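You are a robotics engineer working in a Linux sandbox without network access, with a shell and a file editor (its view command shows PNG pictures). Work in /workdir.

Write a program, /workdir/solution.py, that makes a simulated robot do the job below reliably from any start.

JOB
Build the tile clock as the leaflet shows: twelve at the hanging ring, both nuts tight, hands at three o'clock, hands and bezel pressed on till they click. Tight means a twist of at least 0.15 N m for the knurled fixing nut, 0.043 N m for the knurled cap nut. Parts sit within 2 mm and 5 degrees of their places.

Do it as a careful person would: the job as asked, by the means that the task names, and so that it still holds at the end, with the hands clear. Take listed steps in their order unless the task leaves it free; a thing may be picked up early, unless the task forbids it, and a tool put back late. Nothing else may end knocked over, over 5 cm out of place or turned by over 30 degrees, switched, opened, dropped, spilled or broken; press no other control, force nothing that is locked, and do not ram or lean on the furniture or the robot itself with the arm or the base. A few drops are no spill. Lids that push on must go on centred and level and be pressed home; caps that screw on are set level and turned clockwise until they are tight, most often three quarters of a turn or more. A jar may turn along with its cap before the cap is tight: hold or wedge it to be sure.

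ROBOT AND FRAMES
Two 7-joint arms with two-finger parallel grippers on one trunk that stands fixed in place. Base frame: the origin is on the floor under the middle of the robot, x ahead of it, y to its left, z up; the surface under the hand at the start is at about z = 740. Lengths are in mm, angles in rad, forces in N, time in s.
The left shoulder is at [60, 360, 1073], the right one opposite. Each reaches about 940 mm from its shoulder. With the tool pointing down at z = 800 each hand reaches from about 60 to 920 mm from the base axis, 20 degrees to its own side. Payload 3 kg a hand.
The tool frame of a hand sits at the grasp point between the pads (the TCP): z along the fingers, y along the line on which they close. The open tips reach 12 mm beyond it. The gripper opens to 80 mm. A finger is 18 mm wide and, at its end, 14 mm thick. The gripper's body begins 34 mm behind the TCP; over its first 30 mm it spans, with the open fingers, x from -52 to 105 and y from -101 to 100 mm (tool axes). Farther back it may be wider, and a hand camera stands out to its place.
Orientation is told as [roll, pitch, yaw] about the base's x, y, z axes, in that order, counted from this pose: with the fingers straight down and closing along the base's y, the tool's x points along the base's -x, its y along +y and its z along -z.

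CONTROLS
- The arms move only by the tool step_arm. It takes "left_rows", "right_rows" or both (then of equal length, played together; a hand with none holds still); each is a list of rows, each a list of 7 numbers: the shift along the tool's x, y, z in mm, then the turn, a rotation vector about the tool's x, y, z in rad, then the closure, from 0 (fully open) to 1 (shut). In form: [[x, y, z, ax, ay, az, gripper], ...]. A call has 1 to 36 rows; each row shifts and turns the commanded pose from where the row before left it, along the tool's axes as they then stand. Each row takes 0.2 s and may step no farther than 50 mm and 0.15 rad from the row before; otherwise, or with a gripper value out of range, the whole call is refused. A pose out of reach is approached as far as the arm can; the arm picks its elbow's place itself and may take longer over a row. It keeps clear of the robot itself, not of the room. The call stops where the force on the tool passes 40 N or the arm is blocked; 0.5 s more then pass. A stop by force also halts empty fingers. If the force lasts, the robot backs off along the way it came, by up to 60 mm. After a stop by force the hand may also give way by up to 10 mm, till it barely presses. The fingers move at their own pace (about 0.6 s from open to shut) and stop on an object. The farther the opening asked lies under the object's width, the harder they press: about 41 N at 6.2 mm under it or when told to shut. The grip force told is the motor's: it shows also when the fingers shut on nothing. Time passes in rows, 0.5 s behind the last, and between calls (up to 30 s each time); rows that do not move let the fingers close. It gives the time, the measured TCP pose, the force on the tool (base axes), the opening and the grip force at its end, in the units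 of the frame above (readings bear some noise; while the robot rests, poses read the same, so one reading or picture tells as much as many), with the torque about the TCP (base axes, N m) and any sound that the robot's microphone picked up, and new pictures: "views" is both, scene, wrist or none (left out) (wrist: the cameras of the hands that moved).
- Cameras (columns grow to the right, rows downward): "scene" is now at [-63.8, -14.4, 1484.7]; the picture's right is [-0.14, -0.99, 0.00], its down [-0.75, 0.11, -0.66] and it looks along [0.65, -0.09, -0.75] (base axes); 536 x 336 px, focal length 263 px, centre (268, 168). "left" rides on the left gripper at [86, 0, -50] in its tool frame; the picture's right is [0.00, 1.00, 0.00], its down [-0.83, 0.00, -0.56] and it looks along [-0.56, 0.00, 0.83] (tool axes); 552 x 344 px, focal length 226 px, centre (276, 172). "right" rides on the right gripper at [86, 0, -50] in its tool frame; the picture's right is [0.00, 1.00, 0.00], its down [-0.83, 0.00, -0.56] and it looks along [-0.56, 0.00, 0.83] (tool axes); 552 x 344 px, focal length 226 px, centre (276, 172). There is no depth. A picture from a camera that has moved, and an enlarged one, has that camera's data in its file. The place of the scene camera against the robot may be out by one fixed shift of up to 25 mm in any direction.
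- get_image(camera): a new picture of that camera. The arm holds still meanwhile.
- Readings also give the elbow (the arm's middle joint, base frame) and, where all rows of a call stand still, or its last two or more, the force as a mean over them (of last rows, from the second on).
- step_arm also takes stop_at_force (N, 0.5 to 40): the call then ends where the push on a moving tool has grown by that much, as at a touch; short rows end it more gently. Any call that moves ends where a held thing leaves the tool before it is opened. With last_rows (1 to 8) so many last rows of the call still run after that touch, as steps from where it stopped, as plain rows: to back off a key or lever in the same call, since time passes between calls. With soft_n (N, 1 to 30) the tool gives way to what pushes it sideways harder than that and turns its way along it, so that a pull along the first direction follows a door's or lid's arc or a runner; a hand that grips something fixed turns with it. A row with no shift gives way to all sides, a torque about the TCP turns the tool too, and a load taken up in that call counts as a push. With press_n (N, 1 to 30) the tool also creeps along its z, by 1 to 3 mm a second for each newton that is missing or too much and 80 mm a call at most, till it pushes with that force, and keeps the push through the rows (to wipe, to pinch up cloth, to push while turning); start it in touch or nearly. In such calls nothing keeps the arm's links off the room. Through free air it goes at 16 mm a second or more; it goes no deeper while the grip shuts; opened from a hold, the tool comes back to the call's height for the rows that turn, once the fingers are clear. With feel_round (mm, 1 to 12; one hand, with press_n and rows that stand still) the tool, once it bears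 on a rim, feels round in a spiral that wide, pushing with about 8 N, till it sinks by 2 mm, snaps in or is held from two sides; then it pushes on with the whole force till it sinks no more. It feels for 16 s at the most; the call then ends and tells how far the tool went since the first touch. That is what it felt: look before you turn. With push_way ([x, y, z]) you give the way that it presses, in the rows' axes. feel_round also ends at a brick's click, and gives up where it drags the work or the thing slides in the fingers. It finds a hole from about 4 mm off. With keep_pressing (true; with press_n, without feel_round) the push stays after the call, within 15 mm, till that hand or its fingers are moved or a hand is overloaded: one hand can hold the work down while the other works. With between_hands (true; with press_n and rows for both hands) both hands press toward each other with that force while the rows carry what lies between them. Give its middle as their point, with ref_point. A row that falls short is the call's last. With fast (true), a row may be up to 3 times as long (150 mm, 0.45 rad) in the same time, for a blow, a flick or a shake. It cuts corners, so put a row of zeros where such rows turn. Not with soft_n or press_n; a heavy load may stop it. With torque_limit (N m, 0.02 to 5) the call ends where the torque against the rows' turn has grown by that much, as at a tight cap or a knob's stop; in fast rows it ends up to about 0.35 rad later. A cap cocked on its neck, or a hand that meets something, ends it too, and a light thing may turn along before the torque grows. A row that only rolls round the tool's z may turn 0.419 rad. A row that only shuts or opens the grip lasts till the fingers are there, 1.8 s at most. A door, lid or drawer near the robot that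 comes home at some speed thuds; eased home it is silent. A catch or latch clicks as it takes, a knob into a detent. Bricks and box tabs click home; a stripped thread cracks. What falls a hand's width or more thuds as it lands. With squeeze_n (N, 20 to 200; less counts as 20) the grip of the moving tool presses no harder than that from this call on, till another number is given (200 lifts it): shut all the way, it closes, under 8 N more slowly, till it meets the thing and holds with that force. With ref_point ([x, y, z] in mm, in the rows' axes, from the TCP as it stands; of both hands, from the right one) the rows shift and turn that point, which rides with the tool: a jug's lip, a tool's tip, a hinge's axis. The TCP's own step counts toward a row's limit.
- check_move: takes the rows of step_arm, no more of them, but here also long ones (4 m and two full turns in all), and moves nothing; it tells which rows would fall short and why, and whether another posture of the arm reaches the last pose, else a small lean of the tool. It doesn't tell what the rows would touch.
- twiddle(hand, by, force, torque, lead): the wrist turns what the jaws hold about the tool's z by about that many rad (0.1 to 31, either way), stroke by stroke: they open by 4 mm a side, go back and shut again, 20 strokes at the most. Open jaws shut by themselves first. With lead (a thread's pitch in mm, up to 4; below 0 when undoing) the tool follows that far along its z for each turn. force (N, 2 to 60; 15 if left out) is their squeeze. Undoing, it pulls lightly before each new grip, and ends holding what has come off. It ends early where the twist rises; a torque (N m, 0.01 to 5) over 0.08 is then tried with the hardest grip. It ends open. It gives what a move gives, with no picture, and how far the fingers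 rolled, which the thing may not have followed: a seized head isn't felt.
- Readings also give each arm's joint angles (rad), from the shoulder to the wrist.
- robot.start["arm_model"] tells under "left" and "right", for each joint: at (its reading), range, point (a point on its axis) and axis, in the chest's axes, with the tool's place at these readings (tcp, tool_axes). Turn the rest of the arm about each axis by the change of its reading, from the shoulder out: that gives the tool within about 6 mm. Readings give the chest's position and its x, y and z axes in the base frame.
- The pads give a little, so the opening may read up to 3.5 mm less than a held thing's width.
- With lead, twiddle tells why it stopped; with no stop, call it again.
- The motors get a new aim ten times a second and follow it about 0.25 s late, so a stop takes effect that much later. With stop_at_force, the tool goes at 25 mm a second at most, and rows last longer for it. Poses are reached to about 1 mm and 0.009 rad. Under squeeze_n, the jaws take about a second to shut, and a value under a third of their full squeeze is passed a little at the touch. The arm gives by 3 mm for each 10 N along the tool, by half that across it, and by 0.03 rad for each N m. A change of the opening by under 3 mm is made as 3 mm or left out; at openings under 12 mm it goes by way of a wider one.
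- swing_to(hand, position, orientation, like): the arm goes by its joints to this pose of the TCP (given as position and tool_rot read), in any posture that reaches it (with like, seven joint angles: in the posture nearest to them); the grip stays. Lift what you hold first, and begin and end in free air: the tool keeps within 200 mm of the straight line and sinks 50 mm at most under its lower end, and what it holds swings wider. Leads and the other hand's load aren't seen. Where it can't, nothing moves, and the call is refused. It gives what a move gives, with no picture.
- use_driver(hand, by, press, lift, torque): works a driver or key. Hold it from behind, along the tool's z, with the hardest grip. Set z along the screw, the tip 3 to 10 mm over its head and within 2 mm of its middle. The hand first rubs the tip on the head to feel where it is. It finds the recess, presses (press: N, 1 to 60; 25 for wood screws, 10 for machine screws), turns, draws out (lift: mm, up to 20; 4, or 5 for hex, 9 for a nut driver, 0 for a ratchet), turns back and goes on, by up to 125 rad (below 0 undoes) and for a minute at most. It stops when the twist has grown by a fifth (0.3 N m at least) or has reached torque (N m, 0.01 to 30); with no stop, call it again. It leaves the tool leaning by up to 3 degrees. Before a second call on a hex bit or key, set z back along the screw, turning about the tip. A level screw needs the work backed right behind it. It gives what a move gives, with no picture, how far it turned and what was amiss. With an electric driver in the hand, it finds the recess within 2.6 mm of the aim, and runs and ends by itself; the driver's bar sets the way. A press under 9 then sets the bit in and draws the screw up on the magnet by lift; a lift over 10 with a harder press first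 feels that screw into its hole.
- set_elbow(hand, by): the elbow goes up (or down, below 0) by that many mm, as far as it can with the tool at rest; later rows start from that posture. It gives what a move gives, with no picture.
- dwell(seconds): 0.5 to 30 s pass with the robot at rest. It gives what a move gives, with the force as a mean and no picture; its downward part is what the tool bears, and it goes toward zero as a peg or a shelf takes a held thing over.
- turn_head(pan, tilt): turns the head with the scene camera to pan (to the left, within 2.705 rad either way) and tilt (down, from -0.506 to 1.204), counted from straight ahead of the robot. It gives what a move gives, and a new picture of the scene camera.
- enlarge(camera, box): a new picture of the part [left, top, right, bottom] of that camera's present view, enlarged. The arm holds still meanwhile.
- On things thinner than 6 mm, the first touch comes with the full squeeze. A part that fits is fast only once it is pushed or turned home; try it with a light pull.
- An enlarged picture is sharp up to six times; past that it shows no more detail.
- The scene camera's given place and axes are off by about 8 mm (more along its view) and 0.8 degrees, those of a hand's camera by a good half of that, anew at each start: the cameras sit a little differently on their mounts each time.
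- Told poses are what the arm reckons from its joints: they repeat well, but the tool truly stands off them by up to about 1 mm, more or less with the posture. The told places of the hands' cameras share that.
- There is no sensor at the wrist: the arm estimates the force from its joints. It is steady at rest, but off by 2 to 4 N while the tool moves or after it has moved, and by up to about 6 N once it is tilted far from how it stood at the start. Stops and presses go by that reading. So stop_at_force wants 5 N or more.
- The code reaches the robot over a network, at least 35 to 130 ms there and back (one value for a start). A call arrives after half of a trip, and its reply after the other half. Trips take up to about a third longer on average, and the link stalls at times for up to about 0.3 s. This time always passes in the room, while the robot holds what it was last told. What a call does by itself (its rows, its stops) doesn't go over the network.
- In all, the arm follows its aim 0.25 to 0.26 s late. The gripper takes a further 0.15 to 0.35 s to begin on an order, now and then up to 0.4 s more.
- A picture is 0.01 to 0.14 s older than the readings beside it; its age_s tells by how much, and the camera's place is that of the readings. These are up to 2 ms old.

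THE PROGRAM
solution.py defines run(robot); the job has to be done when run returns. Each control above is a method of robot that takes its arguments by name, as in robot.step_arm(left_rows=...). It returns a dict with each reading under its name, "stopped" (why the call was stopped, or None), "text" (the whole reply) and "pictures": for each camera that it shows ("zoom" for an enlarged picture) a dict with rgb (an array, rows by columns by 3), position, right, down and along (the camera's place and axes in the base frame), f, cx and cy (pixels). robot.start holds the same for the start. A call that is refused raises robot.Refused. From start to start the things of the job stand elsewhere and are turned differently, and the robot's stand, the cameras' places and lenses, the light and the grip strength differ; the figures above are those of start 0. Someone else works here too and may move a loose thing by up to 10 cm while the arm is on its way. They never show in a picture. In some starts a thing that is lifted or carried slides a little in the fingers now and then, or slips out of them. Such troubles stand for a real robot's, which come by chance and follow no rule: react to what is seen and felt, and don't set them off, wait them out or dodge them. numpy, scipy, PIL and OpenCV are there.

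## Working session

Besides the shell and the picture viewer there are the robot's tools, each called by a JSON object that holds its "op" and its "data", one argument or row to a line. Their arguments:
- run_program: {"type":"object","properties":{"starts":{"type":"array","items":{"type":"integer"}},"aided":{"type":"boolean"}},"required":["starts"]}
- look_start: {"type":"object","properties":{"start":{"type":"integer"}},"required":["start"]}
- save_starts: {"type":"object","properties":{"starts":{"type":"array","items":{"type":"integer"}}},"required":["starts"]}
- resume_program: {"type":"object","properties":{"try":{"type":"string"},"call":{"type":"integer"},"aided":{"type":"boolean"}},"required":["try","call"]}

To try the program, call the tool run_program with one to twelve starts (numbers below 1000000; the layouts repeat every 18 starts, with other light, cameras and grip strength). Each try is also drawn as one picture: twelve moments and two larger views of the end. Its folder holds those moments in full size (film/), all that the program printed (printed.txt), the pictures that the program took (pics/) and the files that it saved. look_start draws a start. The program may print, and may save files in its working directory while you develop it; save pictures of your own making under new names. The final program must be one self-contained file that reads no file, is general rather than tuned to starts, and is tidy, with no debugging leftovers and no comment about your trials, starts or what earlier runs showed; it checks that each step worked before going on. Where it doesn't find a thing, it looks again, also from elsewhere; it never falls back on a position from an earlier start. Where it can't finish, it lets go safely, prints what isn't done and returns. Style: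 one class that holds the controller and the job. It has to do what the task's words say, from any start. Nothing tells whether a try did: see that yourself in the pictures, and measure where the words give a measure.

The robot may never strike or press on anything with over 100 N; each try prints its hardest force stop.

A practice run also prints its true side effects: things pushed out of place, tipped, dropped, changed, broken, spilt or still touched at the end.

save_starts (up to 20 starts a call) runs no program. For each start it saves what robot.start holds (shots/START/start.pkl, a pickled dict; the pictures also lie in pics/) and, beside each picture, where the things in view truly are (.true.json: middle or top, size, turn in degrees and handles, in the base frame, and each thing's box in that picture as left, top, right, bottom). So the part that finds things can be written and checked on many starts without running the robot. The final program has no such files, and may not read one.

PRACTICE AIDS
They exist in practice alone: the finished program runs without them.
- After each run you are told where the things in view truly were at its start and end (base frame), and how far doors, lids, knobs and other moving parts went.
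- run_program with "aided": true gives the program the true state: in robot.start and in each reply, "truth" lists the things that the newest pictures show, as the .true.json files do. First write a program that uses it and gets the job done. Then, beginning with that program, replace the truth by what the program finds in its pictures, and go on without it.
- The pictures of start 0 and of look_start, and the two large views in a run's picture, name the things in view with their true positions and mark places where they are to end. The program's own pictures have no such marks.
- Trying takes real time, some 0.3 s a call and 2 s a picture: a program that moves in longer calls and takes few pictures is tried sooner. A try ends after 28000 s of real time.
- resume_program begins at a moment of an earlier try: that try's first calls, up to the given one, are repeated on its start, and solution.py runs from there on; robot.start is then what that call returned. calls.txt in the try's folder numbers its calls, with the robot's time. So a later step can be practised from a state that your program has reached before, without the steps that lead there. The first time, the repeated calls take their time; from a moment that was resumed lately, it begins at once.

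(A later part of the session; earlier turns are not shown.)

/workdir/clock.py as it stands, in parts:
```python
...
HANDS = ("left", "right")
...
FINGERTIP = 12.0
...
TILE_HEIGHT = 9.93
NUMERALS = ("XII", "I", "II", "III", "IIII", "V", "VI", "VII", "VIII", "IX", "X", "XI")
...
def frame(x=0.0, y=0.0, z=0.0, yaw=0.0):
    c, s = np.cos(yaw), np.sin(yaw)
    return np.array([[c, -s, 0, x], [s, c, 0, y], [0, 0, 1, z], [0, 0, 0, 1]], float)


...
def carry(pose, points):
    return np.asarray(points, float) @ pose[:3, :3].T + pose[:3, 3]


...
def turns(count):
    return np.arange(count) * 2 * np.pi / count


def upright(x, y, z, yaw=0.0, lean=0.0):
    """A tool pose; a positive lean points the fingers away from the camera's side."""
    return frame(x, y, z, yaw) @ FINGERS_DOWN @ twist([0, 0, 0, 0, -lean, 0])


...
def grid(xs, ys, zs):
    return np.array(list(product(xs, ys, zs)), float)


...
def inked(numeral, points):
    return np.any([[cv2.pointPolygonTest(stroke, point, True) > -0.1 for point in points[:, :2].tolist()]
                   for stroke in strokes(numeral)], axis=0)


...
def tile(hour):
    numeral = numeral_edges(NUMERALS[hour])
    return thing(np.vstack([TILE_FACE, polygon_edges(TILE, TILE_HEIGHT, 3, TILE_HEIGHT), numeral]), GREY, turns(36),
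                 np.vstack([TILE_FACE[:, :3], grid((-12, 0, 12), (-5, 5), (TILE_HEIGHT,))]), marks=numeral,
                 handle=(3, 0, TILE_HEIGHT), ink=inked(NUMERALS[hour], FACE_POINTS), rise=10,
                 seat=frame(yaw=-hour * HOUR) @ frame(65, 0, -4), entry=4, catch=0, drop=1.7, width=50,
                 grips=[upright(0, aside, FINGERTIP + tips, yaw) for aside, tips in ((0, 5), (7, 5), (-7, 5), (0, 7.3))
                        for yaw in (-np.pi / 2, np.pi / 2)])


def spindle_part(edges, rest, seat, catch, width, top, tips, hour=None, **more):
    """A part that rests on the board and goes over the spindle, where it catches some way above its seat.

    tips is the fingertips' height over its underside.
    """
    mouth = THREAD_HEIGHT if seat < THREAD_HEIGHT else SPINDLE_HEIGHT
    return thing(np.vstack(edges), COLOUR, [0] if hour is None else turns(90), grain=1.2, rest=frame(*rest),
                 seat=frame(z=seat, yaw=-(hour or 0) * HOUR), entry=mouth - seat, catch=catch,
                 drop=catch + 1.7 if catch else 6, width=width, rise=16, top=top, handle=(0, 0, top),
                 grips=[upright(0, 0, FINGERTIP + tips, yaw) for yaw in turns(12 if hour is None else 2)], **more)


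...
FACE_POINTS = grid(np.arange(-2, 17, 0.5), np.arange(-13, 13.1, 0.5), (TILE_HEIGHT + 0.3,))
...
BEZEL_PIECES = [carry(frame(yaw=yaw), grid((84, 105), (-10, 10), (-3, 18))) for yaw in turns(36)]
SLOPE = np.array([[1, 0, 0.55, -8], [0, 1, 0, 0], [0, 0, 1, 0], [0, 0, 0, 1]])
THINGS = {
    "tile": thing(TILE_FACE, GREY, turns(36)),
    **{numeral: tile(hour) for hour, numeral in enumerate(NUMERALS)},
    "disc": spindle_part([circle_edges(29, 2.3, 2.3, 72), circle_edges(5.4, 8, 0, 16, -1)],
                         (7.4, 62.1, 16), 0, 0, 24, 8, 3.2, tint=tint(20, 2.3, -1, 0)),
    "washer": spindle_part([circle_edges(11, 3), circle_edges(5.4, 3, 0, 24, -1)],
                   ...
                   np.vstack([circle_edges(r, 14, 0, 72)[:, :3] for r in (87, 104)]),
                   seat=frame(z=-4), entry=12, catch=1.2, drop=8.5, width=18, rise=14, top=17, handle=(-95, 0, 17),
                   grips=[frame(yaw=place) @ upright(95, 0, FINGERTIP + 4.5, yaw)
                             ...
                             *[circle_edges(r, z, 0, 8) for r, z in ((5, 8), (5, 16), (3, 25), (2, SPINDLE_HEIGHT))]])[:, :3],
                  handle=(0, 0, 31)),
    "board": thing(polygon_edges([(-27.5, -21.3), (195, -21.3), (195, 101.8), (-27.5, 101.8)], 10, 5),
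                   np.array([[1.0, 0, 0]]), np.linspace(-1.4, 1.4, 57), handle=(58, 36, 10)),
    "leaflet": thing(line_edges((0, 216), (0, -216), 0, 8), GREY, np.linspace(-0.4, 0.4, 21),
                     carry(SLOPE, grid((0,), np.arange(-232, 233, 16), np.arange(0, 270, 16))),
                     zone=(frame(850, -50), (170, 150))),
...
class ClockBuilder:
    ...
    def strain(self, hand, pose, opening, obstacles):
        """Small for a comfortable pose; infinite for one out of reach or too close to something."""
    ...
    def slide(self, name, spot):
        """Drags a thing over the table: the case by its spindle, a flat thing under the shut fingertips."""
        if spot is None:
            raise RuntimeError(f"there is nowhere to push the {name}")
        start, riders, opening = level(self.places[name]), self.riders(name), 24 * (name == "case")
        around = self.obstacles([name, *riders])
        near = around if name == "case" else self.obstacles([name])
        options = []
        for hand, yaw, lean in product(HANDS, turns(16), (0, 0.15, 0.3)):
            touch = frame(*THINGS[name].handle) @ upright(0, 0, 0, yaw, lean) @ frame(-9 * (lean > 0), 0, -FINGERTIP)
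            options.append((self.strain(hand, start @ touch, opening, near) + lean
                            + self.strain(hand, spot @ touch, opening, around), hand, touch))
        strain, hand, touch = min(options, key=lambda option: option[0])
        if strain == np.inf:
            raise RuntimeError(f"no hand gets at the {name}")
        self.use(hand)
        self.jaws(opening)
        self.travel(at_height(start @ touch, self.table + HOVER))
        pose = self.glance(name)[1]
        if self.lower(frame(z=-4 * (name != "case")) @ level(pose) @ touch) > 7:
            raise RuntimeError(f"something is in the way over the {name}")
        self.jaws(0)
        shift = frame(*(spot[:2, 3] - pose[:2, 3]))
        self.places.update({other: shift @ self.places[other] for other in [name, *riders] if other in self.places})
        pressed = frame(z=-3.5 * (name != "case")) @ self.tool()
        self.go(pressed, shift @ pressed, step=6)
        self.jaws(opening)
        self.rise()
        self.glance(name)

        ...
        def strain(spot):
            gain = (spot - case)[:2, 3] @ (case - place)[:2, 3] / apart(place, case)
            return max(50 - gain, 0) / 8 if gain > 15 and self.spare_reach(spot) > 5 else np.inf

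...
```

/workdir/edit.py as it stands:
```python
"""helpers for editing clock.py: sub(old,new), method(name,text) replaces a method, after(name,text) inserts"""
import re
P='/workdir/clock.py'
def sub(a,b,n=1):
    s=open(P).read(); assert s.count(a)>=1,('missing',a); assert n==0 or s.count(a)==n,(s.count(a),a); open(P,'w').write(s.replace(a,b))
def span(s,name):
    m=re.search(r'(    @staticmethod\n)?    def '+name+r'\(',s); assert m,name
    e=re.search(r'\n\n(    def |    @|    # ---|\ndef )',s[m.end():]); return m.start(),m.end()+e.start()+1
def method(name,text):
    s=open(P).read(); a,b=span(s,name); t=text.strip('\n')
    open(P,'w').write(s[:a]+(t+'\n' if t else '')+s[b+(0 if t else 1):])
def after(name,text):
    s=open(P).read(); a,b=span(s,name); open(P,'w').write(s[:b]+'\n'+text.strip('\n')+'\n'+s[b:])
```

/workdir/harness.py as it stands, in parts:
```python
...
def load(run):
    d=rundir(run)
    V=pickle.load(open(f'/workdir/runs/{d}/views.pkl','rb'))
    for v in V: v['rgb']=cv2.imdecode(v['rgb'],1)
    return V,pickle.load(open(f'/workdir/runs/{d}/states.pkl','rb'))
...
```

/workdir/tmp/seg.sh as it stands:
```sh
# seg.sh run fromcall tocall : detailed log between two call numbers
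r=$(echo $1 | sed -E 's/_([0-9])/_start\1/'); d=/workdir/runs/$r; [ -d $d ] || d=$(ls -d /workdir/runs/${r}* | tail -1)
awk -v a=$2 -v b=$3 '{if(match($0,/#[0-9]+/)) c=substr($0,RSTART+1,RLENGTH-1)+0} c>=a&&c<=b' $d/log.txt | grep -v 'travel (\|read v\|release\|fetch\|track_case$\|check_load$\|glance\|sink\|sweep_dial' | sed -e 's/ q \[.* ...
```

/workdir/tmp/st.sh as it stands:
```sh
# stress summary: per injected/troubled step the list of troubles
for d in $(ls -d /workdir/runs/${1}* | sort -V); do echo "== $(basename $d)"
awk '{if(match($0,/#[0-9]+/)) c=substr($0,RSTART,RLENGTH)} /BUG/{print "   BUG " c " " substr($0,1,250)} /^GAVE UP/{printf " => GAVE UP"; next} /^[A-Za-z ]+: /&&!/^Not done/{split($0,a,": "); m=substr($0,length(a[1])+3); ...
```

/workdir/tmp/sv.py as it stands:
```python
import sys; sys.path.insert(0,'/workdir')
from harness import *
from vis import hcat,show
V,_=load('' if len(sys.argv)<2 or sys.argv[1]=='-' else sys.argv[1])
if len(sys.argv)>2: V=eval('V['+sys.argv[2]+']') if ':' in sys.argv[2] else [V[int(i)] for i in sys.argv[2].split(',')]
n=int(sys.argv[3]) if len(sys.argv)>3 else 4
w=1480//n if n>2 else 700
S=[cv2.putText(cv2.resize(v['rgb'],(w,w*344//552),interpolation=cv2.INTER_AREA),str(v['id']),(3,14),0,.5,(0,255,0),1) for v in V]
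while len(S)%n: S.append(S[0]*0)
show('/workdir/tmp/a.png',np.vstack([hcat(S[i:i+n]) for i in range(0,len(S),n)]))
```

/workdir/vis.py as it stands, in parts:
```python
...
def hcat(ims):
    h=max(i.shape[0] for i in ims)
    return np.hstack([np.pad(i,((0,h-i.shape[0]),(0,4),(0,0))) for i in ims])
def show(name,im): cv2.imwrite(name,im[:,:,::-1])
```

View /workdir/tmp/a.png

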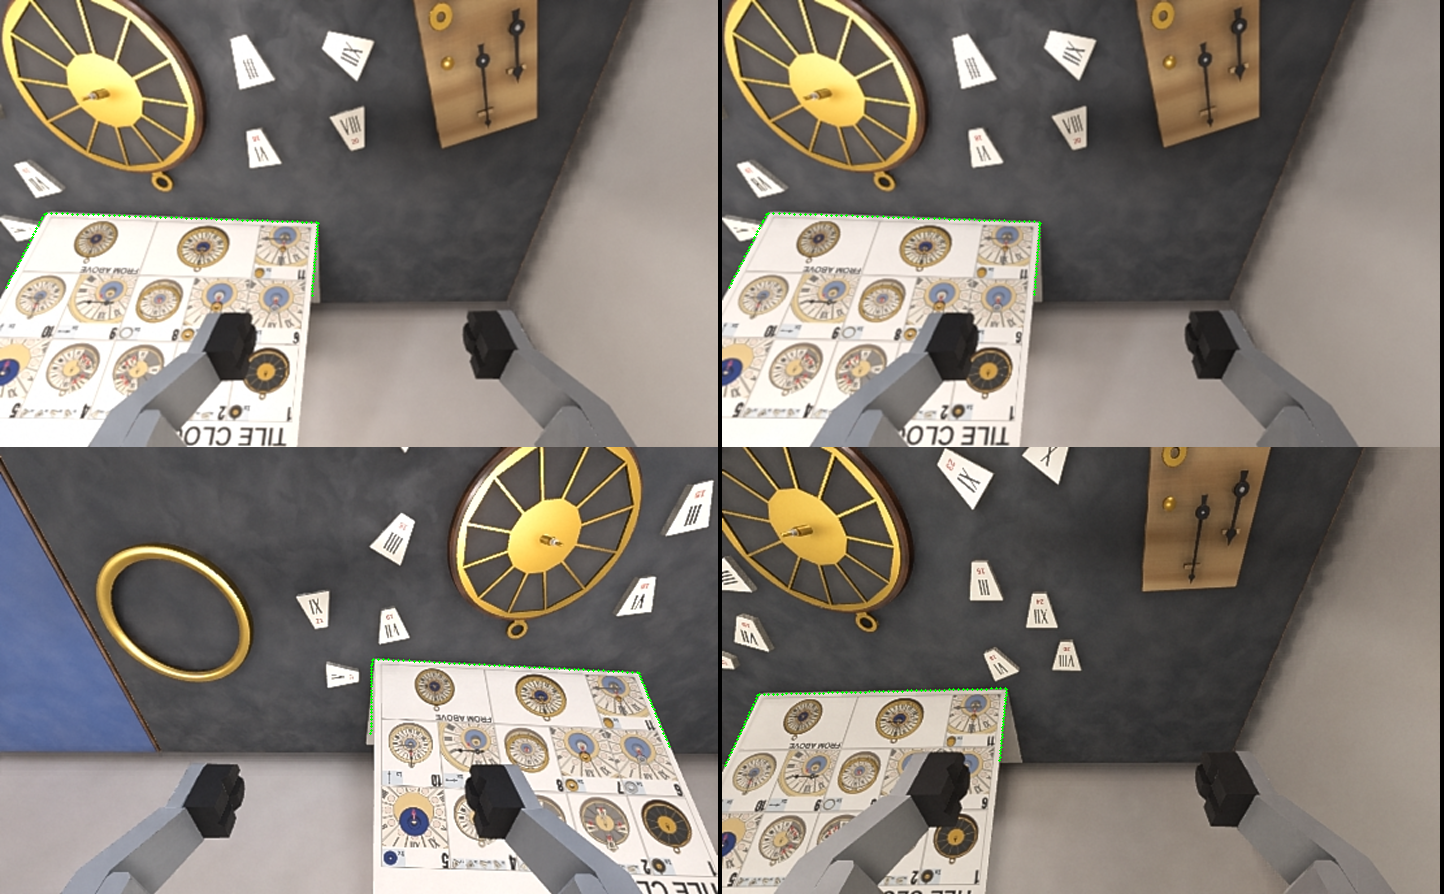

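```bash
cd /workdir; cat > tmp/e.py <<'E'
import sys; sys.path.insert(0,'/workdir')
from edit import *
sub("handle=(3, 0, TILE_HEIGHT), ink=inked(NUMERALS[hour], FACE_POINTS), rise=10,",
    "handles=[(x, y, TILE_HEIGHT) for x, y in ((3, 0), (16, 10), (16, -10), (-14, 0))],\n                 ink=inked(NUMERALS[hour], FACE_POINTS), rise=10,")
sub("handle=(0, 0, top),","handles=[(0, 0, top)],")
sub("handle=(-95, 0, 17)","handles=[(-95, 0, 17)]")
sub("handle=(0, 0, 31)","handles=[(0, 0, 31)]")
sub("handle=(58, 36, 10)","handles=[(58, 36, 10)]")
sub("SLOPE = np.array([[1, 0, 0.55, -8]","SLOPE = np.array([[1, 0, 0.55, -5]")
sub("""GREY, np.linspace(-0.4, 0.4, 21),
                     carry(SLOPE, grid((0,), np.arange(-232, 233, 16), np.arange(0, 270, 16))),""",
"""GREY, np.linspace(-0.4, 0.4, 41),
                     carry(SLOPE, grid((0,), np.linspace(-221, 221, 31), np.arange(0, 270, 12))),""")
sub("""        for hand, yaw, lean in product(HANDS, turns(16), (0, 0.15, 0.3)):
            touch = frame(*THINGS[name].handle) @ upright(0, 0, 0, yaw, lean) @ frame(-9 * (lean > 0), 0, -FINGERTIP)
            options.append((self.strain(hand, start @ touch, opening, near) + lean
""","""        for hand, (rank, handle), yaw, lean in product(HANDS, enumerate(THINGS[name].handles), turns(16), (0, 0.15, 0.3)):
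            touch = frame(*handle) @ upright(0, 0, 0, yaw, lean) @ frame(-9 * (lean > 0), 0, -FINGERTIP)
            options.append((self.strain(hand, start @ touch, opening, near) + lean + (rank > 0)
""")
E
python3 tmp/e.py; (python3 tmp/mock.py 5 1 > tmp/o1.txt &  python3 tmp/mock.py 5 2 > tmp/o2.txt; wait); cat tmp/o1.txt; grep FAIL tmp/o2.txt; grep '^16' tmp/o2.txt
```

```text
0 slide III 30; slide VII 40
1 down VI
2 slide V 50
3 slide VI 70; down VI; down VII
4 slide VII 30; down VII
5 
6 slide VI 30
7 
8 down VI; slide V 60; slide VIII 20
9 slide case 30; down III; slide VI 70; down VI; slide V 40; slide VII 50; slide board 40
10 slide V 30
11 down VI; down VII; slide VIII 40
12 slide V 60; slide VII 60; down VII; slide VIII 80
13 down VI; slide VIII 40
14 slide VI 50; down VI
15 down VI; down I
16 down VI; slide V 50; slide VII 30
17 slide case 70; down XII; down III; slide VI 80; down VI; slide V 80; slide VIII 40
16 down VI; slide V 60; slide VII 30
```

```bash
cd /workdir; bash tmp/st.sh 051 | cut -c1-330
```

```text
== 051_start18

  IX*: #297 fingers do not get hold of IX;
  hour hand*: #981 no hand gets at hour hand; #1004 no hand gets at hour hand; #1036 fingers do not get hold of hour hand; #1072 something is in way over hour hand; => GAVE UP
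== 051_start19

  I*: #290 is not where it was;
  bezel*: #826 does not sit right;
  cap nut*: #1118 is not where it was;
== 051_start20

  V: #387 SLIP; #411 SLIP;
  VII: #451 SLIP;
  VIII: #500 SLIP;
  fixing nut*: #813 no hand gets at fixing nut; #854 is not where it was; #886 is not where it was; #910 there is nowhere to push fixing nut; => GAVE UP
== 051_start21

  XII*: #156 is not where it was;
  disc*: #738 is not where it was;
  washer: #783 is not where it was; #812 is not where it was; #882 is not where it was; #915 is not where it was; => GAVE UP
== 051_start22

  fixing nut*: #748 there is nowhere to push fixing nut; #772 no hand gets at fixing nut;
  minute hand*: #1126 is not where it was;
  cap nut*: #1246 is not where it was; #1272 is not where it was; #1298 is not where it was; #1330 is not where it was; => GAVE UP
== 051_start23

  X*: #518 is not where it was;
  bezel*: #937 does not go in;
== 051_start24

  II: #295 is not where it was;
  X*: #551 something is in way over X;
  disc*: #709 is not where it was;
  washer: #755 is not where it was; #778 is not where it was; #868 is not where it was; #892 is not where it was; => GAVE UP
== 051_start27

  I*: #425 is nowhere to be seen; #575 is nowhere to be seen; #689 is nowhere to be seen; #803 is nowhere to be seen; => GAVE UP
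  II: #817 SLIP;
  V: #999 is not where it was;
  VII: #1063 is not where it was;
  VIII: #1194 is not where it was;
  X: #1265 SLIP;
  bezel*: #1579 does not sit right; #1601 does not sit right; #1623 does not sit right; #1644 does not sit right; => GAVE UP
== 051_start30

  IIII: #361 is not where it was;
  V*: #458 is not where it was; #481 is not where it was; #517 is not where it was; #547 is not where it was; => GAVE UP
  minute hand*: #1120 stopped in row 6 (left hand): force on too; #1144 stopped in row 8 (left hand): force on too; #1168 SLIP; #1231 does not sit right; => GAVE UP
== 051_start33

  XII: #93 SLIP; #115 is not where it was;
  VII*: #705 is nowhere to be seen; #846 is nowhere to be seen; #960 is nowhere to be seen; #1073 is nowhere to be seen; => GAVE UP
  washer*: #1261 SLIP; #1278 no hand gets at washer;
== 051_start34

  II*: #285 fingers do not get hold of II;
  V: #417 no hand gets at V; #428 no hand gets at V; #440 no hand gets at V; #453 no hand gets at V; #465 no hand gets at V; => GAVE UP
  washer*: #763 no hand gets at washer; #779 there is nowhere to push washer;
  fixing nut*: #850 there is nowhere to push fixing nut; #866 there is nowhere to push fixing nut;
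  bezel*: #998 does not sit right;
  minute hand*: #1176 stopped in row 3 (left hand): force on too;
  cap nut*: #1273 is not where it was;
== 051_start35

  XII: #92 is not where it was;
  minute hand: #1021 is not where it was;
```

```bash
cd /workdir; for a in "24 291 306" "27 995 1008" "27 1059 1072" "27 1190 1203" "30 357 371" "35 88 101" "35 1017 1036"; do set -- $a; echo "=== $a"; bash tmp/seg.sh 051_$1 $2 $3 120 | grep -v 'let_go\|seek\|scan\|look_round\|^->\|plan\|case\| shape \|sits\|recover' | head -14; done
```

```text
=== 24 291 306
#292 t396 r448 R pick II (0.0 0.0 17.0|90.0|0.0 0.0)
fit [v85] II 0.96 (590.4 -357.5 740.5|55.5|0.1 0.0)
fit [v85] II 0.97 (590.4 -357.5 740.5|55.5|0.1 -0.0)
identify v85 II
lower (590.4 -357.5 767.5|145.5|0.0 0.0) -> 0.38
fit [v85 v86] II 0.00 (590.4 -357.5 740.6|55.4|0.2 0.0)
fit [v85 v86] II 0.00 (590.4 -357.5 740.6|55.5|0.5 0.1)
!! pick the II is not where it was (590.5 -357.7 767.9|145.2|-0.2 0.1) [-0.016, 0.525, 0.017, 2.257, -0.021, 0.356, -2.5
II: the II is not where it was
=== 27 995 1008
#995 t1082 r1318 R pick V (0.0 0.0 17.0|-90.0|0.0 0.0)
fit [v453] V 0.18 (843.5 -372.5 748.3|17.3|-0.8 0.8)
fit [v453] V 0.41 (849.3 -368.5 748.0|17.6|0.1 0.1)
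V: the V is not where it was
=== 27 1059 1072
fit [v471] VII 0.36 (849.1 -249.3 749.3|2.1|-0.1 0.3)
fit [v471] VII 0.36 (849.1 -249.3 749.3|2.2|-0.1 -0.0)
VII: the VII is not where it was
=== 27 1190 1203
identify v508 VII
#1192 t1380 r1681 L install VIII
#1192 t1380 r1681 L pick VIII (0.0 0.0 17.0|-90.0|0.0 0.0)
fit [v509] VIII 0.18 (816.4 212.0 750.1|-31.0|-0.1 0.9)
fit [v509] VIII 0.33 (829.3 213.4 749.6|-28.4|0.1 -0.0)
VIII: the VIII is not where it was
=== 30 357 371
identify v115 II
#359 t464 r555 R install IIII
#359 t464 r555 R pick IIII (0.0 0.0 17.0|90.0|0.0 0.0)
fit [v116] IIII 0.98 (700.3 -180.4 740.5|-46.4|-0.1 -0.3)
fit [v116] IIII 0.99 (700.3 -180.3 740.5|-46.3|0.1 -0.0)
identify v116 IIII
lower (700.3 -180.3 767.5|43.7|0.0 0.0) -> -0.48
fit [v116 v117] IIII 0.00 (700.2 -180.4 740.6|-46.3|0.1 -0.1)
fit [v116 v117] IIII 0.00 (700.1 -180.5 740.8|-46.4|0.2 -0.2)
!! pick the IIII is not where it was (698.8 -181.0 767.0|43.7|-0.1 0.1) [0.269, 0.794, 0.005, 1.719, -0.009, 0.63, -0.48
IIII: the IIII is not where it was
=== 35 88 101
#88 t108 r128 L pick XII (0.0 0.0 17.0|-90.0|0.0 0.0)
fit [v40] XII 0.99 (728.4 178.6 740.1|11.2|-0.1 -0.1)
fit [v40] XII 0.99 (728.4 178.6 740.2|11.2|-0.0 -0.0)
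identify v40 XII
lower (728.4 178.6 767.1|-78.8|0.0 0.0) -> 0.77
fit [v40 v41] XII 0.00 (728.4 178.7 740.2|11.2|-0.1 -0.1)
fit [v40 v41] XII 0.00 (728.3 178.8 740.4|11.2|0.1 -0.1)
!! pick the XII is not where it was (728.4 178.9 767.9|-78.8|0.1 0.1) [0.248, 0.866, 0.019, 1.576, -0.026, 0.7, -1.094] 
XII: the XII is not where it was
=== 35 1017 1036
#1017 t1518 r1834 L install minute hand
#1017 t1518 r1834 L pick minute hand (0.0 0.0 12.7|-0.0|0.0 0.0)
fit [v242] minute hand 0.88 (811.4 345.6 757.8|4.6|0.0 0.0)
fit [v242] hour hand 0.66 (811.4 345.6 757.2|4.6|0.0 0.0)
fit [v242] minute hand 0.88 (811.6 345.6 757.6|4.6|0.0 -0.0)
identify v242 minute hand
lower (811.4 345.6 786.5|4.6|0.0 0.0) -> 0.16
fit [v242 v243] minute hand 0.30 (811.2 345.8 757.8|4.5|0.0 -0.0)
fit [v242 v243] minute hand 0.28 (811.6 345.8 757.4|4.5|-0.0 -0.2)
!! pick the minute hand is not where it was (811.3 345.9 786.7|4.5|0.0 0.0) [0.019, 1.016, 0.0, 1.23, 0.0, 0.895, 0.098]
minute hand: the minute hand is not where it was
#1031 t1535 r1850 L recognise board (710.9 297.7 739.5|5.7|0.0 0.0) False
fit [v245] board 1.00 (709.8 299.4 740.1|4.6|0.0 -0.1)
identify v245 board
```

```bash
cd /workdir; grep -n 'INJECT disc' runs/051_start21/log.txt runs/051_start24/log.txt; bash tmp/seg.sh 051_21 712 785 130 | grep -v 'let_go\|seek\|scan\|look_round\|^->\|case\| shape \|recover' | head -70
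```

```text
runs/051_start21/log.txt:1319:    INJECT disc (531.6 230.9 750.8|-6.0|-0.0 0.3)
runs/051_start24/log.txt:1270:    INJECT disc (567.1 210.7 749.4|-7.0|0.3 -0.1)
#715 t957 r1098 L recognise board (514.5 320.9 740.1|2.9|0.0 0.0) False
fit [v201] board 0.93 (514.6 322.7 740.5|2.6|0.1 -0.1)
identify v201 board
#729 t973 r1116 L recognise disc (528.4 293.1 755.1|-0.0|0.0 0.0) True
fit [v205] disc 0.84 (527.6 295.2 750.6|-2.0|22.8 9.9)
fit [v205] disc 0.69 (527.1 295.5 750.9|-1.7|21.7 8.8)
identify v205 disc
#730 t973 r1116 L install disc
sits disc False (-14.2 450.5 -13.8|-4.2|22.8 9.9)
plan inf left (0.0 0.0 15.2|-0.0|0.0 0.0)
#730 t973 r1116 L bring disc
#730 t973 r1116 L slide_goal disc <function ClockBuilder.bring.<locals>.<lambda> at 0x7f75a11b3c40> 160
#730 t973 r1122 L slide disc (523.8 285.9 750.6|-2.0|0.0 0.0)
fit [v206] disc 0.58 (527.2 294.1 750.4|-2.1|22.9 9.7)
fit [v206] disc 0.22 (525.2 298.7 750.6|-2.0|-0.0 -0.0)
identify v206 disc
#734 stop (527.6 286.3 773.3|-92.0|0.2 -8.4) F [-0.6, 0.1, 1.5] w 0.00 | None 
lower (526.9 287.0 767.6|-92.1|-0.0 -8.6) -> 5.67
fit [v207] disc 0.24 (523.9 288.4 751.2|-2.1|22.9 9.7)
fit [v207] disc 0.24 (525.1 283.4 750.5|-2.1|0.0 -0.0)
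disc: the disc is not where it was
#744 t998 r1148 L recognise board (518.0 322.8 740.1|2.9|0.0 0.0) False
fit [v209] board 0.94 (515.5 323.5 740.7|2.6|0.0 -0.2)
identify v209 board
#760 t1018 r1168 L recognise disc (523.8 284.7 740.1|-0.0|0.0 0.0) True
fit [v213] disc 0.66 (524.7 285.7 747.1|-0.1|12.0 0.7)
identify v213 disc
#761 t1018 r1169 L install disc
sits disc False (-16.7 441.4 -16.3|-2.3|12.0 0.7)
plan 1.60 left (0.0 0.0 15.2|-90.0|0.0 0.0)
#761 t1018 r1169 L pick disc (0.0 0.0 15.2|-90.0|0.0 0.0)
fit [v214] disc 0.75 (524.9 285.2 746.9|-0.1|12.2 0.7)
fit [v214] disc 0.36 (525.1 288.8 747.1|-0.1|0.0 0.0)
identify v214 disc
lower (525.0 282.0 777.8|-89.9|-0.7 12.2) -> -0.05
fit [v214 v215] disc 0.77 (524.8 285.1 747.0|-0.1|12.3 0.7)
fit [v214 v215] disc 0.78 (524.8 285.1 747.2|-0.1|12.7 0.6)
lower (525.0 281.8 761.8|-89.9|-0.7 12.3) -> -0.43
settle (525.1 281.7 761.4|-89.5|-0.7 12.4) err [ 0.1  -0.12 -0.43]
held (-0.0 0.0 -15.0|89.6|-0.2 -0.1) w 22.40 42.30
#769 t1029 r1182 L offer (0.0 0.0 0.0|0.0|0.0 0.0)
#769 t1029 r1182 L convey (558.8 -154.8 778.3|-87.4|-0.1 0.2)
fit [v217] disc 0.96 (557.5 -156.0 807.1|2.1|0.2 0.0)
fit [v217] disc 0.28 (557.3 -155.7 805.6|2.1|0.1 -0.1)
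fit [v217] disc 0.31 (557.2 -155.4 801.4|2.1|-0.6 -0.1)
held (0.4 0.0 -15.2|89.6|0.3 -0.1) w 22.40 42.30
lower (559.0 -153.4 800.9|-87.7|-0.1 -0.3) -> -0.11
settle (558.7 -153.8 801.2|-87.5|-0.2 -0.1) err [-0.29 -0.35  0.29]
lower (558.7 -153.8 777.4|-87.5|-0.2 -0.1) -> 2.49
#776 t1041 r1202 L confirm disc 0
#776 t1041 r1202 L measure disc 0.40
fit [v219] disc 0.74 (559.3 -154.2 764.6|1.9|0.3 -0.0)
fit [v219] disc 0.74 (559.3 -154.1 764.6|1.9|0.4 -0.0)
fit [v219] disc 0.48 (559.2 -153.9 767.0|1.9|-0.0 0.0)
fit [v219] disc 0.30 (559.2 -153.7 773.9|1.9|-0.3 0.1)
fit [v219] disc 0.24 (559.2 -153.7 774.0|1.9|-0.1 0.1)
fit [v219] disc 0.23 (559.2 -153.8 779.3|1.9|-0.2 0.1)
fit [v219] disc 0.23 (559.1 -153.8 779.5|1.9|0.1 0.2)
identify v219 disc
sits disc True (0.1 -0.2 0.5|0.0|0.3 -0.0)
#779 t1043 r1205 L install washer
sits washer False (-27.6 478.7 -14.4|0.6|0.0 -0.2)
plan 1.29 left (0.0 0.0 11.5|-0.0|0.0 0.0)
#779 t1043 r1205 L pick washer (0.0 0.0 11.5|-0.0|0.0 0.0)
fit [v220] washer 0.29 (515.4 324.4 757.6|2.6|0.0 -0.2)
fit [v220] washer 0.29 (512.0 319.5 757.8|2.6|-0.0 -0.0)
fit [v220] washer 0.10 (519.7 339.9 757.7|2.6|0.0 -0.0)
washer: the washer is not where it was
```

```bash
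cd /workdir; bash tmp/seg.sh 051_21 783 920 130 | grep -v 'let_go\|seek\|scan\|look_round\|^->\|case\| shape \|recover' | head -50;  python3 tmp/sv.py 051_21 201,205,207,213,220,222,226,227 4
```

```text
fit [v220] washer 0.29 (515.4 324.4 757.6|2.6|0.0 -0.2)
fit [v220] washer 0.29 (512.0 319.5 757.8|2.6|-0.0 -0.0)
fit [v220] washer 0.10 (519.7 339.9 757.7|2.6|0.0 -0.0)
washer: the washer is not where it was
#789 t1056 r1217 L recognise board (516.2 321.3 740.1|2.9|0.0 0.0) False
fit [v222] board 1.00 (514.6 322.8 740.8|2.6|0.1 -0.2)
identify v222 board
fit [v224] disc 0.91 (559.3 -154.4 764.1|0.0|-0.0 0.1)
#803 t1071 r1233 L recognise washer (555.4 325.2 770.1|-0.0|0.0 0.0) True
fit [v226] washer 0.60 (557.4 325.2 766.6|-0.0|0.3 0.2)
fit [v226] washer 0.60 (557.3 325.2 766.7|-0.0|0.3 0.2)
identify v226 None
#804 t1071 r1234 L recognise washer (505.0 322.8 770.1|-0.0|0.0 0.0) True
fit [v227] washer 0.54 (510.6 321.0 758.5|0.0|-0.3 4.7)
fit [v227] washer 0.51 (510.6 321.0 758.5|0.0|-0.3 5.1)
identify v227 None
#805 t1071 r1235 L recognise washer (524.2 388.8 740.1|-0.0|0.0 0.0) True
fit [v228] washer 0.40 (530.2 391.0 730.0|0.1|-3.8 3.0)
fit [v228] washer 0.43 (531.9 391.3 726.6|0.1|-6.8 1.6)
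identify v228 None
#806 t1071 r1235 L recognise washer (625.0 326.4 740.1|-0.0|0.0 0.0) True
fit [v229] washer 0.38 (625.0 324.5 738.6|0.1|2.7 -3.8)
fit [v229] washer 0.31 (625.8 324.1 738.4|0.0|1.5 -3.3)
identify v229 None
#809 t1074 r1239 L recognise washer (561.4 331.2 770.1|-0.0|0.0 0.0) True
fit [v231] washer 0.67 (561.8 329.2 765.5|-0.0|0.4 0.1)
fit [v231] washer 0.67 (561.8 329.2 765.6|-0.0|0.4 0.1)
identify v231 washer
#810 t1074 r1239 L install washer
sits washer False (21.4 483.2 -6.9|-2.2|0.4 0.1)
plan 0.92 left (0.0 0.0 11.5|-60.0|0.0 0.0)
#810 t1074 r1239 L pick washer (0.0 0.0 11.5|-60.0|0.0 0.0)
fit [v232] washer 0.67 (561.0 329.1 765.1|-0.0|0.5 0.1)
fit [v232] washer 0.67 (561.0 329.1 765.0|-0.0|0.1 0.1)
identify v232 None
washer: the washer is not where it was
#818 t1083 r1248 L recognise board (517.6 323.0 740.1|2.9|0.0 0.0) False
fit [v234] board 0.98 (515.1 323.6 740.8|2.6|0.0 -0.2)
identify v234 board
fit [v236] disc 0.90 (558.8 -154.1 764.0|-0.0|-0.1 -0.0)
#834 t1103 r1267 L recognise washer (563.0 331.6 770.1|-0.0|0.0 0.0) True
fit [v238] washer 0.67 (563.6 329.7 765.5|0.0|0.4 -0.1)
fit [v238] washer 0.67 (563.6 329.7 765.6|0.0|0.5 -0.1)
identify v238 washer
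#835 t1103 r1267 L install washer
sits washer False (23.7 483.2 -6.3|-2.2|0.4 -0.1)
plan 0.92 left (0.0 0.0 11.5|-60.0|0.0 0.0)
#835 t1103 r1267 L pick washer (0.0 0.0 11.5|-60.0|0.0 0.0)
fit [v239] washer 0.61 (561.1 329.2 765.1|0.0|0.5 -0.0)
fit [v239] washer 0.61 (561.1 329.2 765.1|0.0|0.1 0.0)
```

View /workdir/tmp/a.png

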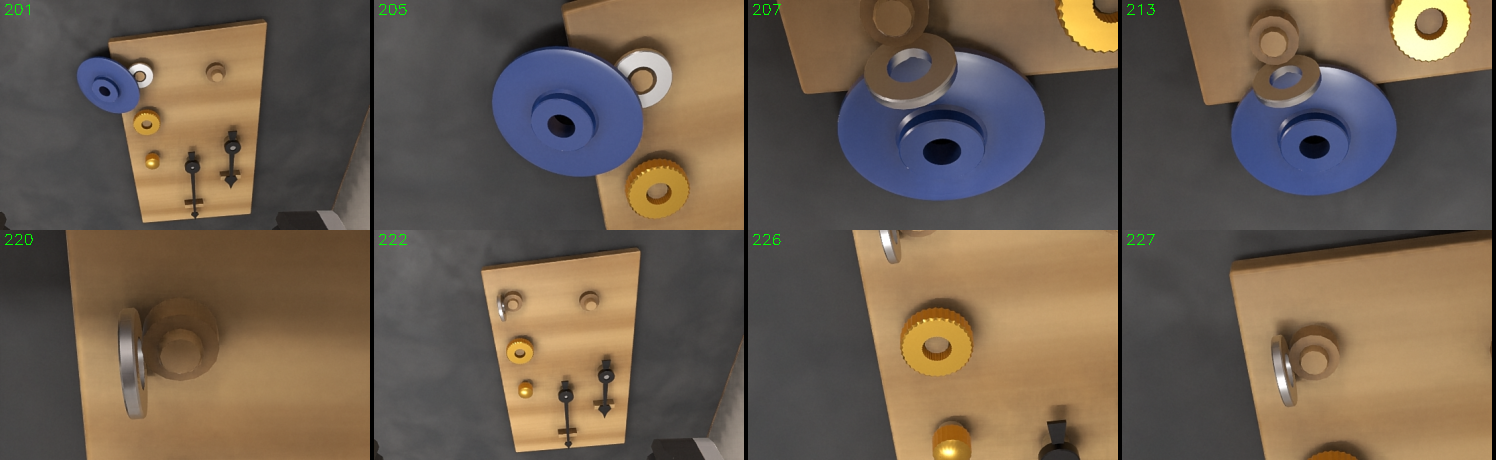

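```bash
cd /workdir; f() { bash tmp/seg.sh $1 $2 $3 125 | grep -v 'let_go\|seek\|scan\|look_round\|^->\|case\| shape \|recover\|board\|slide_goal\|install\|sits' | awk '/^fit/{if($3==p&&$2==v)next; p=$3; v=$2} {print}' | head -${4:-40}; }; declare -f f > tmp/f.sh; f 051_24 680 756 24; echo; f 051_22 1215 1332 34
```

```text
#700 t943 r1035 L recognise disc (565.4 275.0 754.1|-0.0|0.0 0.0) True
fit [v188] disc 0.72 (565.5 277.3 750.0|-1.6|23.5 7.7)
identify v188 disc
plan inf left (0.0 0.0 15.2|-0.0|0.0 0.0)
#701 t943 r1035 L bring disc
#701 t943 r1040 L slide disc (561.7 268.1 750.0|-1.6|0.0 0.0)
fit [v189] disc 0.65 (565.5 276.5 749.9|-1.6|23.5 7.5)
identify v189 disc
#705 stop (568.7 270.2 772.0|-68.9|0.2 -8.7) F [-0.3, 2.3, 1.3] w 0.00 | None 
lower (568.1 269.8 767.1|-69.1|-0.0 -8.6) -> 4.94
fit [v190] disc 0.15 (562.3 269.2 750.0|-1.6|23.5 7.5)
disc: the disc is not where it was
#731 t990 r1090 L recognise disc (562.9 264.5 739.1|-0.0|0.0 0.0) True
fit [v196] disc 0.76 (563.5 267.2 745.5|-0.1|12.0 1.3)
identify v196 disc
plan 1.44 left (0.0 0.0 15.2|-90.0|0.0 0.0)
#732 t990 r1091 L pick disc (0.0 0.0 15.2|-90.0|0.0 0.0)
fit [v197] disc 0.82 (563.5 267.6 745.5|-0.1|11.9 1.3)
identify v197 disc
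lower (563.8 264.5 776.4|-89.9|-1.3 11.9) -> 1.11
fit [v197 v198] disc 0.80 (563.4 267.7 745.7|-0.1|11.9 1.3)
#738 stop (563.2 264.6 761.0|-89.8|-1.2 11.9) F [-1.1, 0.7, 2.2] w 34.30 | None 
lower (563.8 264.5 760.6|-89.9|-1.3 11.9) -> 0.44
settle (564.1 264.9 760.8|-89.8|-1.2 11.9) err [0.33 0.38 0.24]

fit [v299] disc 0.77 (648.2 -140.9 763.6|0.0|-0.1 0.1)
#1237 t1784 r2142 L recognise cap nut (701.2 -12.1 739.5|-0.0|0.0 0.0) True
fit [v301] cap nut 0.73 (699.6 -10.7 742.2|-0.0|1.5 0.8)
identify v301 cap nut
plan 1.41 right (0.0 0.0 14.5|60.0|0.0 0.0)
#1241 t1789 r2145 R pick cap nut (0.0 0.0 14.5|60.0|0.0 0.0)
fit [v302] cap nut 0.25 (701.8 -7.4 742.2|-0.0|1.4 0.8)
cap nut: the cap nut is not where it was
fit [v306] disc 0.83 (647.6 -140.5 763.4|-0.0|-0.1 -0.1)
#1269 t1829 r2177 R recognise cap nut (699.6 -10.7 739.9|-0.0|0.0 0.0) True
fit [v308] cap nut 0.48 (694.5 -2.2 716.9|-0.2|6.4 4.3)
identify v308 cap nut
plan 1.71 right (0.0 0.0 14.5|60.0|0.0 0.0)
#1270 t1829 r2178 R pick cap nut (0.0 0.0 14.5|60.0|0.0 0.0)
fit [v309] cap nut 0.15 (702.1 -1.1 739.0|-0.1|8.7 0.8)
cap nut: the cap nut is not where it was
fit [v313] disc 0.82 (648.5 -142.0 763.7|-0.0|0.1 0.1)
#1295 t1862 r2209 R recognise cap nut (700.5 -10.4 739.9|-0.0|0.0 0.0) True
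fit [v315] cap nut 0.83 (708.7 -18.7 720.0|-0.1|-4.8 -1.2)
identify v315 cap nut
plan 1.50 right (0.0 0.0 14.5|60.0|0.0 0.0)
#1296 t1862 r2209 R pick cap nut (0.0 0.0 14.5|60.0|0.0 0.0)
fit [v316] cap nut 0.10 (710.4 -17.7 738.9|-0.1|-4.8 -1.2)
cap nut: the cap nut is not where it was
fit [v320] disc 0.75 (647.9 -141.0 763.4|0.0|-0.1 0.1)
#1321 t1894 r2239 R recognise cap nut (700.3 -10.3 739.9|-0.0|0.0 0.0) True
fit [v322] cap nut 0.42 (703.9 -6.6 731.9|0.1|3.3 -3.8)
identify v322 cap nut
#1322 t1894 r2239 R recognise cap nut (742.3 -129.1 784.9|-0.0|0.0 0.0) True
fit [v323] cap nut 0.67 (736.0 -128.9 793.5|-0.0|0.4 1.6)
identify v323 None
#1323 t1894 r2240 R recognise cap nut (683.5 -82.3 784.9|-0.0|0.0 0.0) True
fit [v324] cap nut 0.44 (682.3 -82.4 794.4|-0.0|1.2 0.8)
identify v324 None
```

```bash
cd /workdir; cat > tmp/mv.py <<'E'
# mv.py ncols run:id,id run:id ... montage over runs
import sys; sys.path.insert(0,'/workdir')
from harness import *
from vis import hcat,show
n=int(sys.argv[1]); w=1480//n; S=[]
for a in sys.argv[2:]:
    run,ids=a.split(':'); V,_=load(run)
    S+=[cv2.putText(cv2.resize(V[int(i)]['rgb'],(w,w*344//552),interpolation=cv2.INTER_AREA),run[4:]+':'+i,(3,14),0,.5,(0,255,0),1) for i in ids.split(',')]
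while len(S)%n: S.append(S[0]*0)
show('/workdir/tmp/a.png',np.vstack([hcat(S[i:i+n]) for i in range(0,len(S),n)]))
E
. tmp/f.sh; f 051_19 1090 1150 14; echo; f 051_34 1250 1300 14; grep -h 'INJECT cap' runs/051*/log.txt
```

```text
fit [v274] disc 0.76 (628.5 -167.0 763.5|0.0|-0.1 0.1)
#1110 t1715 r2206 L recognise cap nut (619.0 95.9 740.1|-0.0|0.0 0.0) True
fit [v276] cap nut 0.90 (621.7 95.1 735.1|-0.0|-0.1 -2.5)
identify v276 cap nut
plan 1.10 right (0.0 0.0 14.5|90.0|0.0 0.0)
#1113 t1719 r2210 R pick cap nut (0.0 0.0 14.5|90.0|0.0 0.0)
fit [v277] cap nut 0.81 (619.0 96.4 738.7|-0.0|-0.1 -2.5)
identify v277 cap nut
lower (618.8 96.6 769.3|90.0|0.0 0.0) -> 0.84
fit [v277 v278] cap nut 0.00 (618.8 96.8 738.5|-0.0|0.1 -0.0)
!! pick the cap nut is not where it was (618.4 96.4 770.1|89.9|0.4 0.0) [0.656, 0.946, 0.037, 1.412, -0.035, 0.789, -0.866] 
cap nut: the cap nut is not where it was
fit [v282] disc 0.86 (629.3 -166.9 763.3|-0.0|-0.1 -0.1)
#1148 t1771 r2259 L recognise cap nut (681.2 39.0 740.1|-0.0|0.0 0.0) True

fit [v349] disc 0.75 (634.8 -17.7 763.3|0.0|-0.1 0.1)
#1270 t1759 r2143 L recognise cap nut (616.3 194.9 739.8|-0.0|0.0 0.0) True
fit [v351] cap nut 0.94 (620.7 194.4 733.2|-0.0|-0.4 -3.9)
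identify v351 cap nut
plan 0.95 left (0.0 0.0 14.5|-60.0|0.0 0.0)
#1271 t1759 r2144 L pick cap nut (0.0 0.0 14.5|-60.0|0.0 0.0)
fit [v352] cap nut 0.52 (617.7 193.9 738.3|-0.0|-0.4 -3.9)
identify v352 cap nut
lower (617.0 194.0 768.9|-60.0|0.0 0.0) -> 0.74
fit [v352 v353] cap nut 0.00 (617.1 193.8 738.1|-0.0|-0.1 -0.0)
!! pick the cap nut is not where it was (616.8 194.0 769.6|-60.0|0.1 -0.0) [0.271, 0.613, 0.017, 2.072, -0.024, 0.457, -0.74]
cap nut: the cap nut is not where it was
fit [v357] disc 0.75 (635.0 -17.6 763.2|-0.0|-0.1 -0.0)
    INJECT cap nut (621.0 24.9 750.3|8.4|0.1 -0.2)
    INJECT cap nut (655.9 -24.6 781.7|-1.2|-0.4 0.2)
    INJECT cap nut (582.9 26.1 749.2|-2.0|-0.1 -0.2)
    INJECT cap nut (592.2 210.0 748.7|9.4|-0.2 0.3)
    INJECT cap nut (621.3 138.6 749.6|12.4|-0.0 0.1)
    INJECT cap nut (749.6 101.5 748.7|3.5|-0.8 -0.1)
```

```bash
cd /workdir; python3 tmp/mv.py 4 051_22:301,302,308,315 051_19:276,277,278,284 051_34:351,352,353,359
```

```text
(no output)
```

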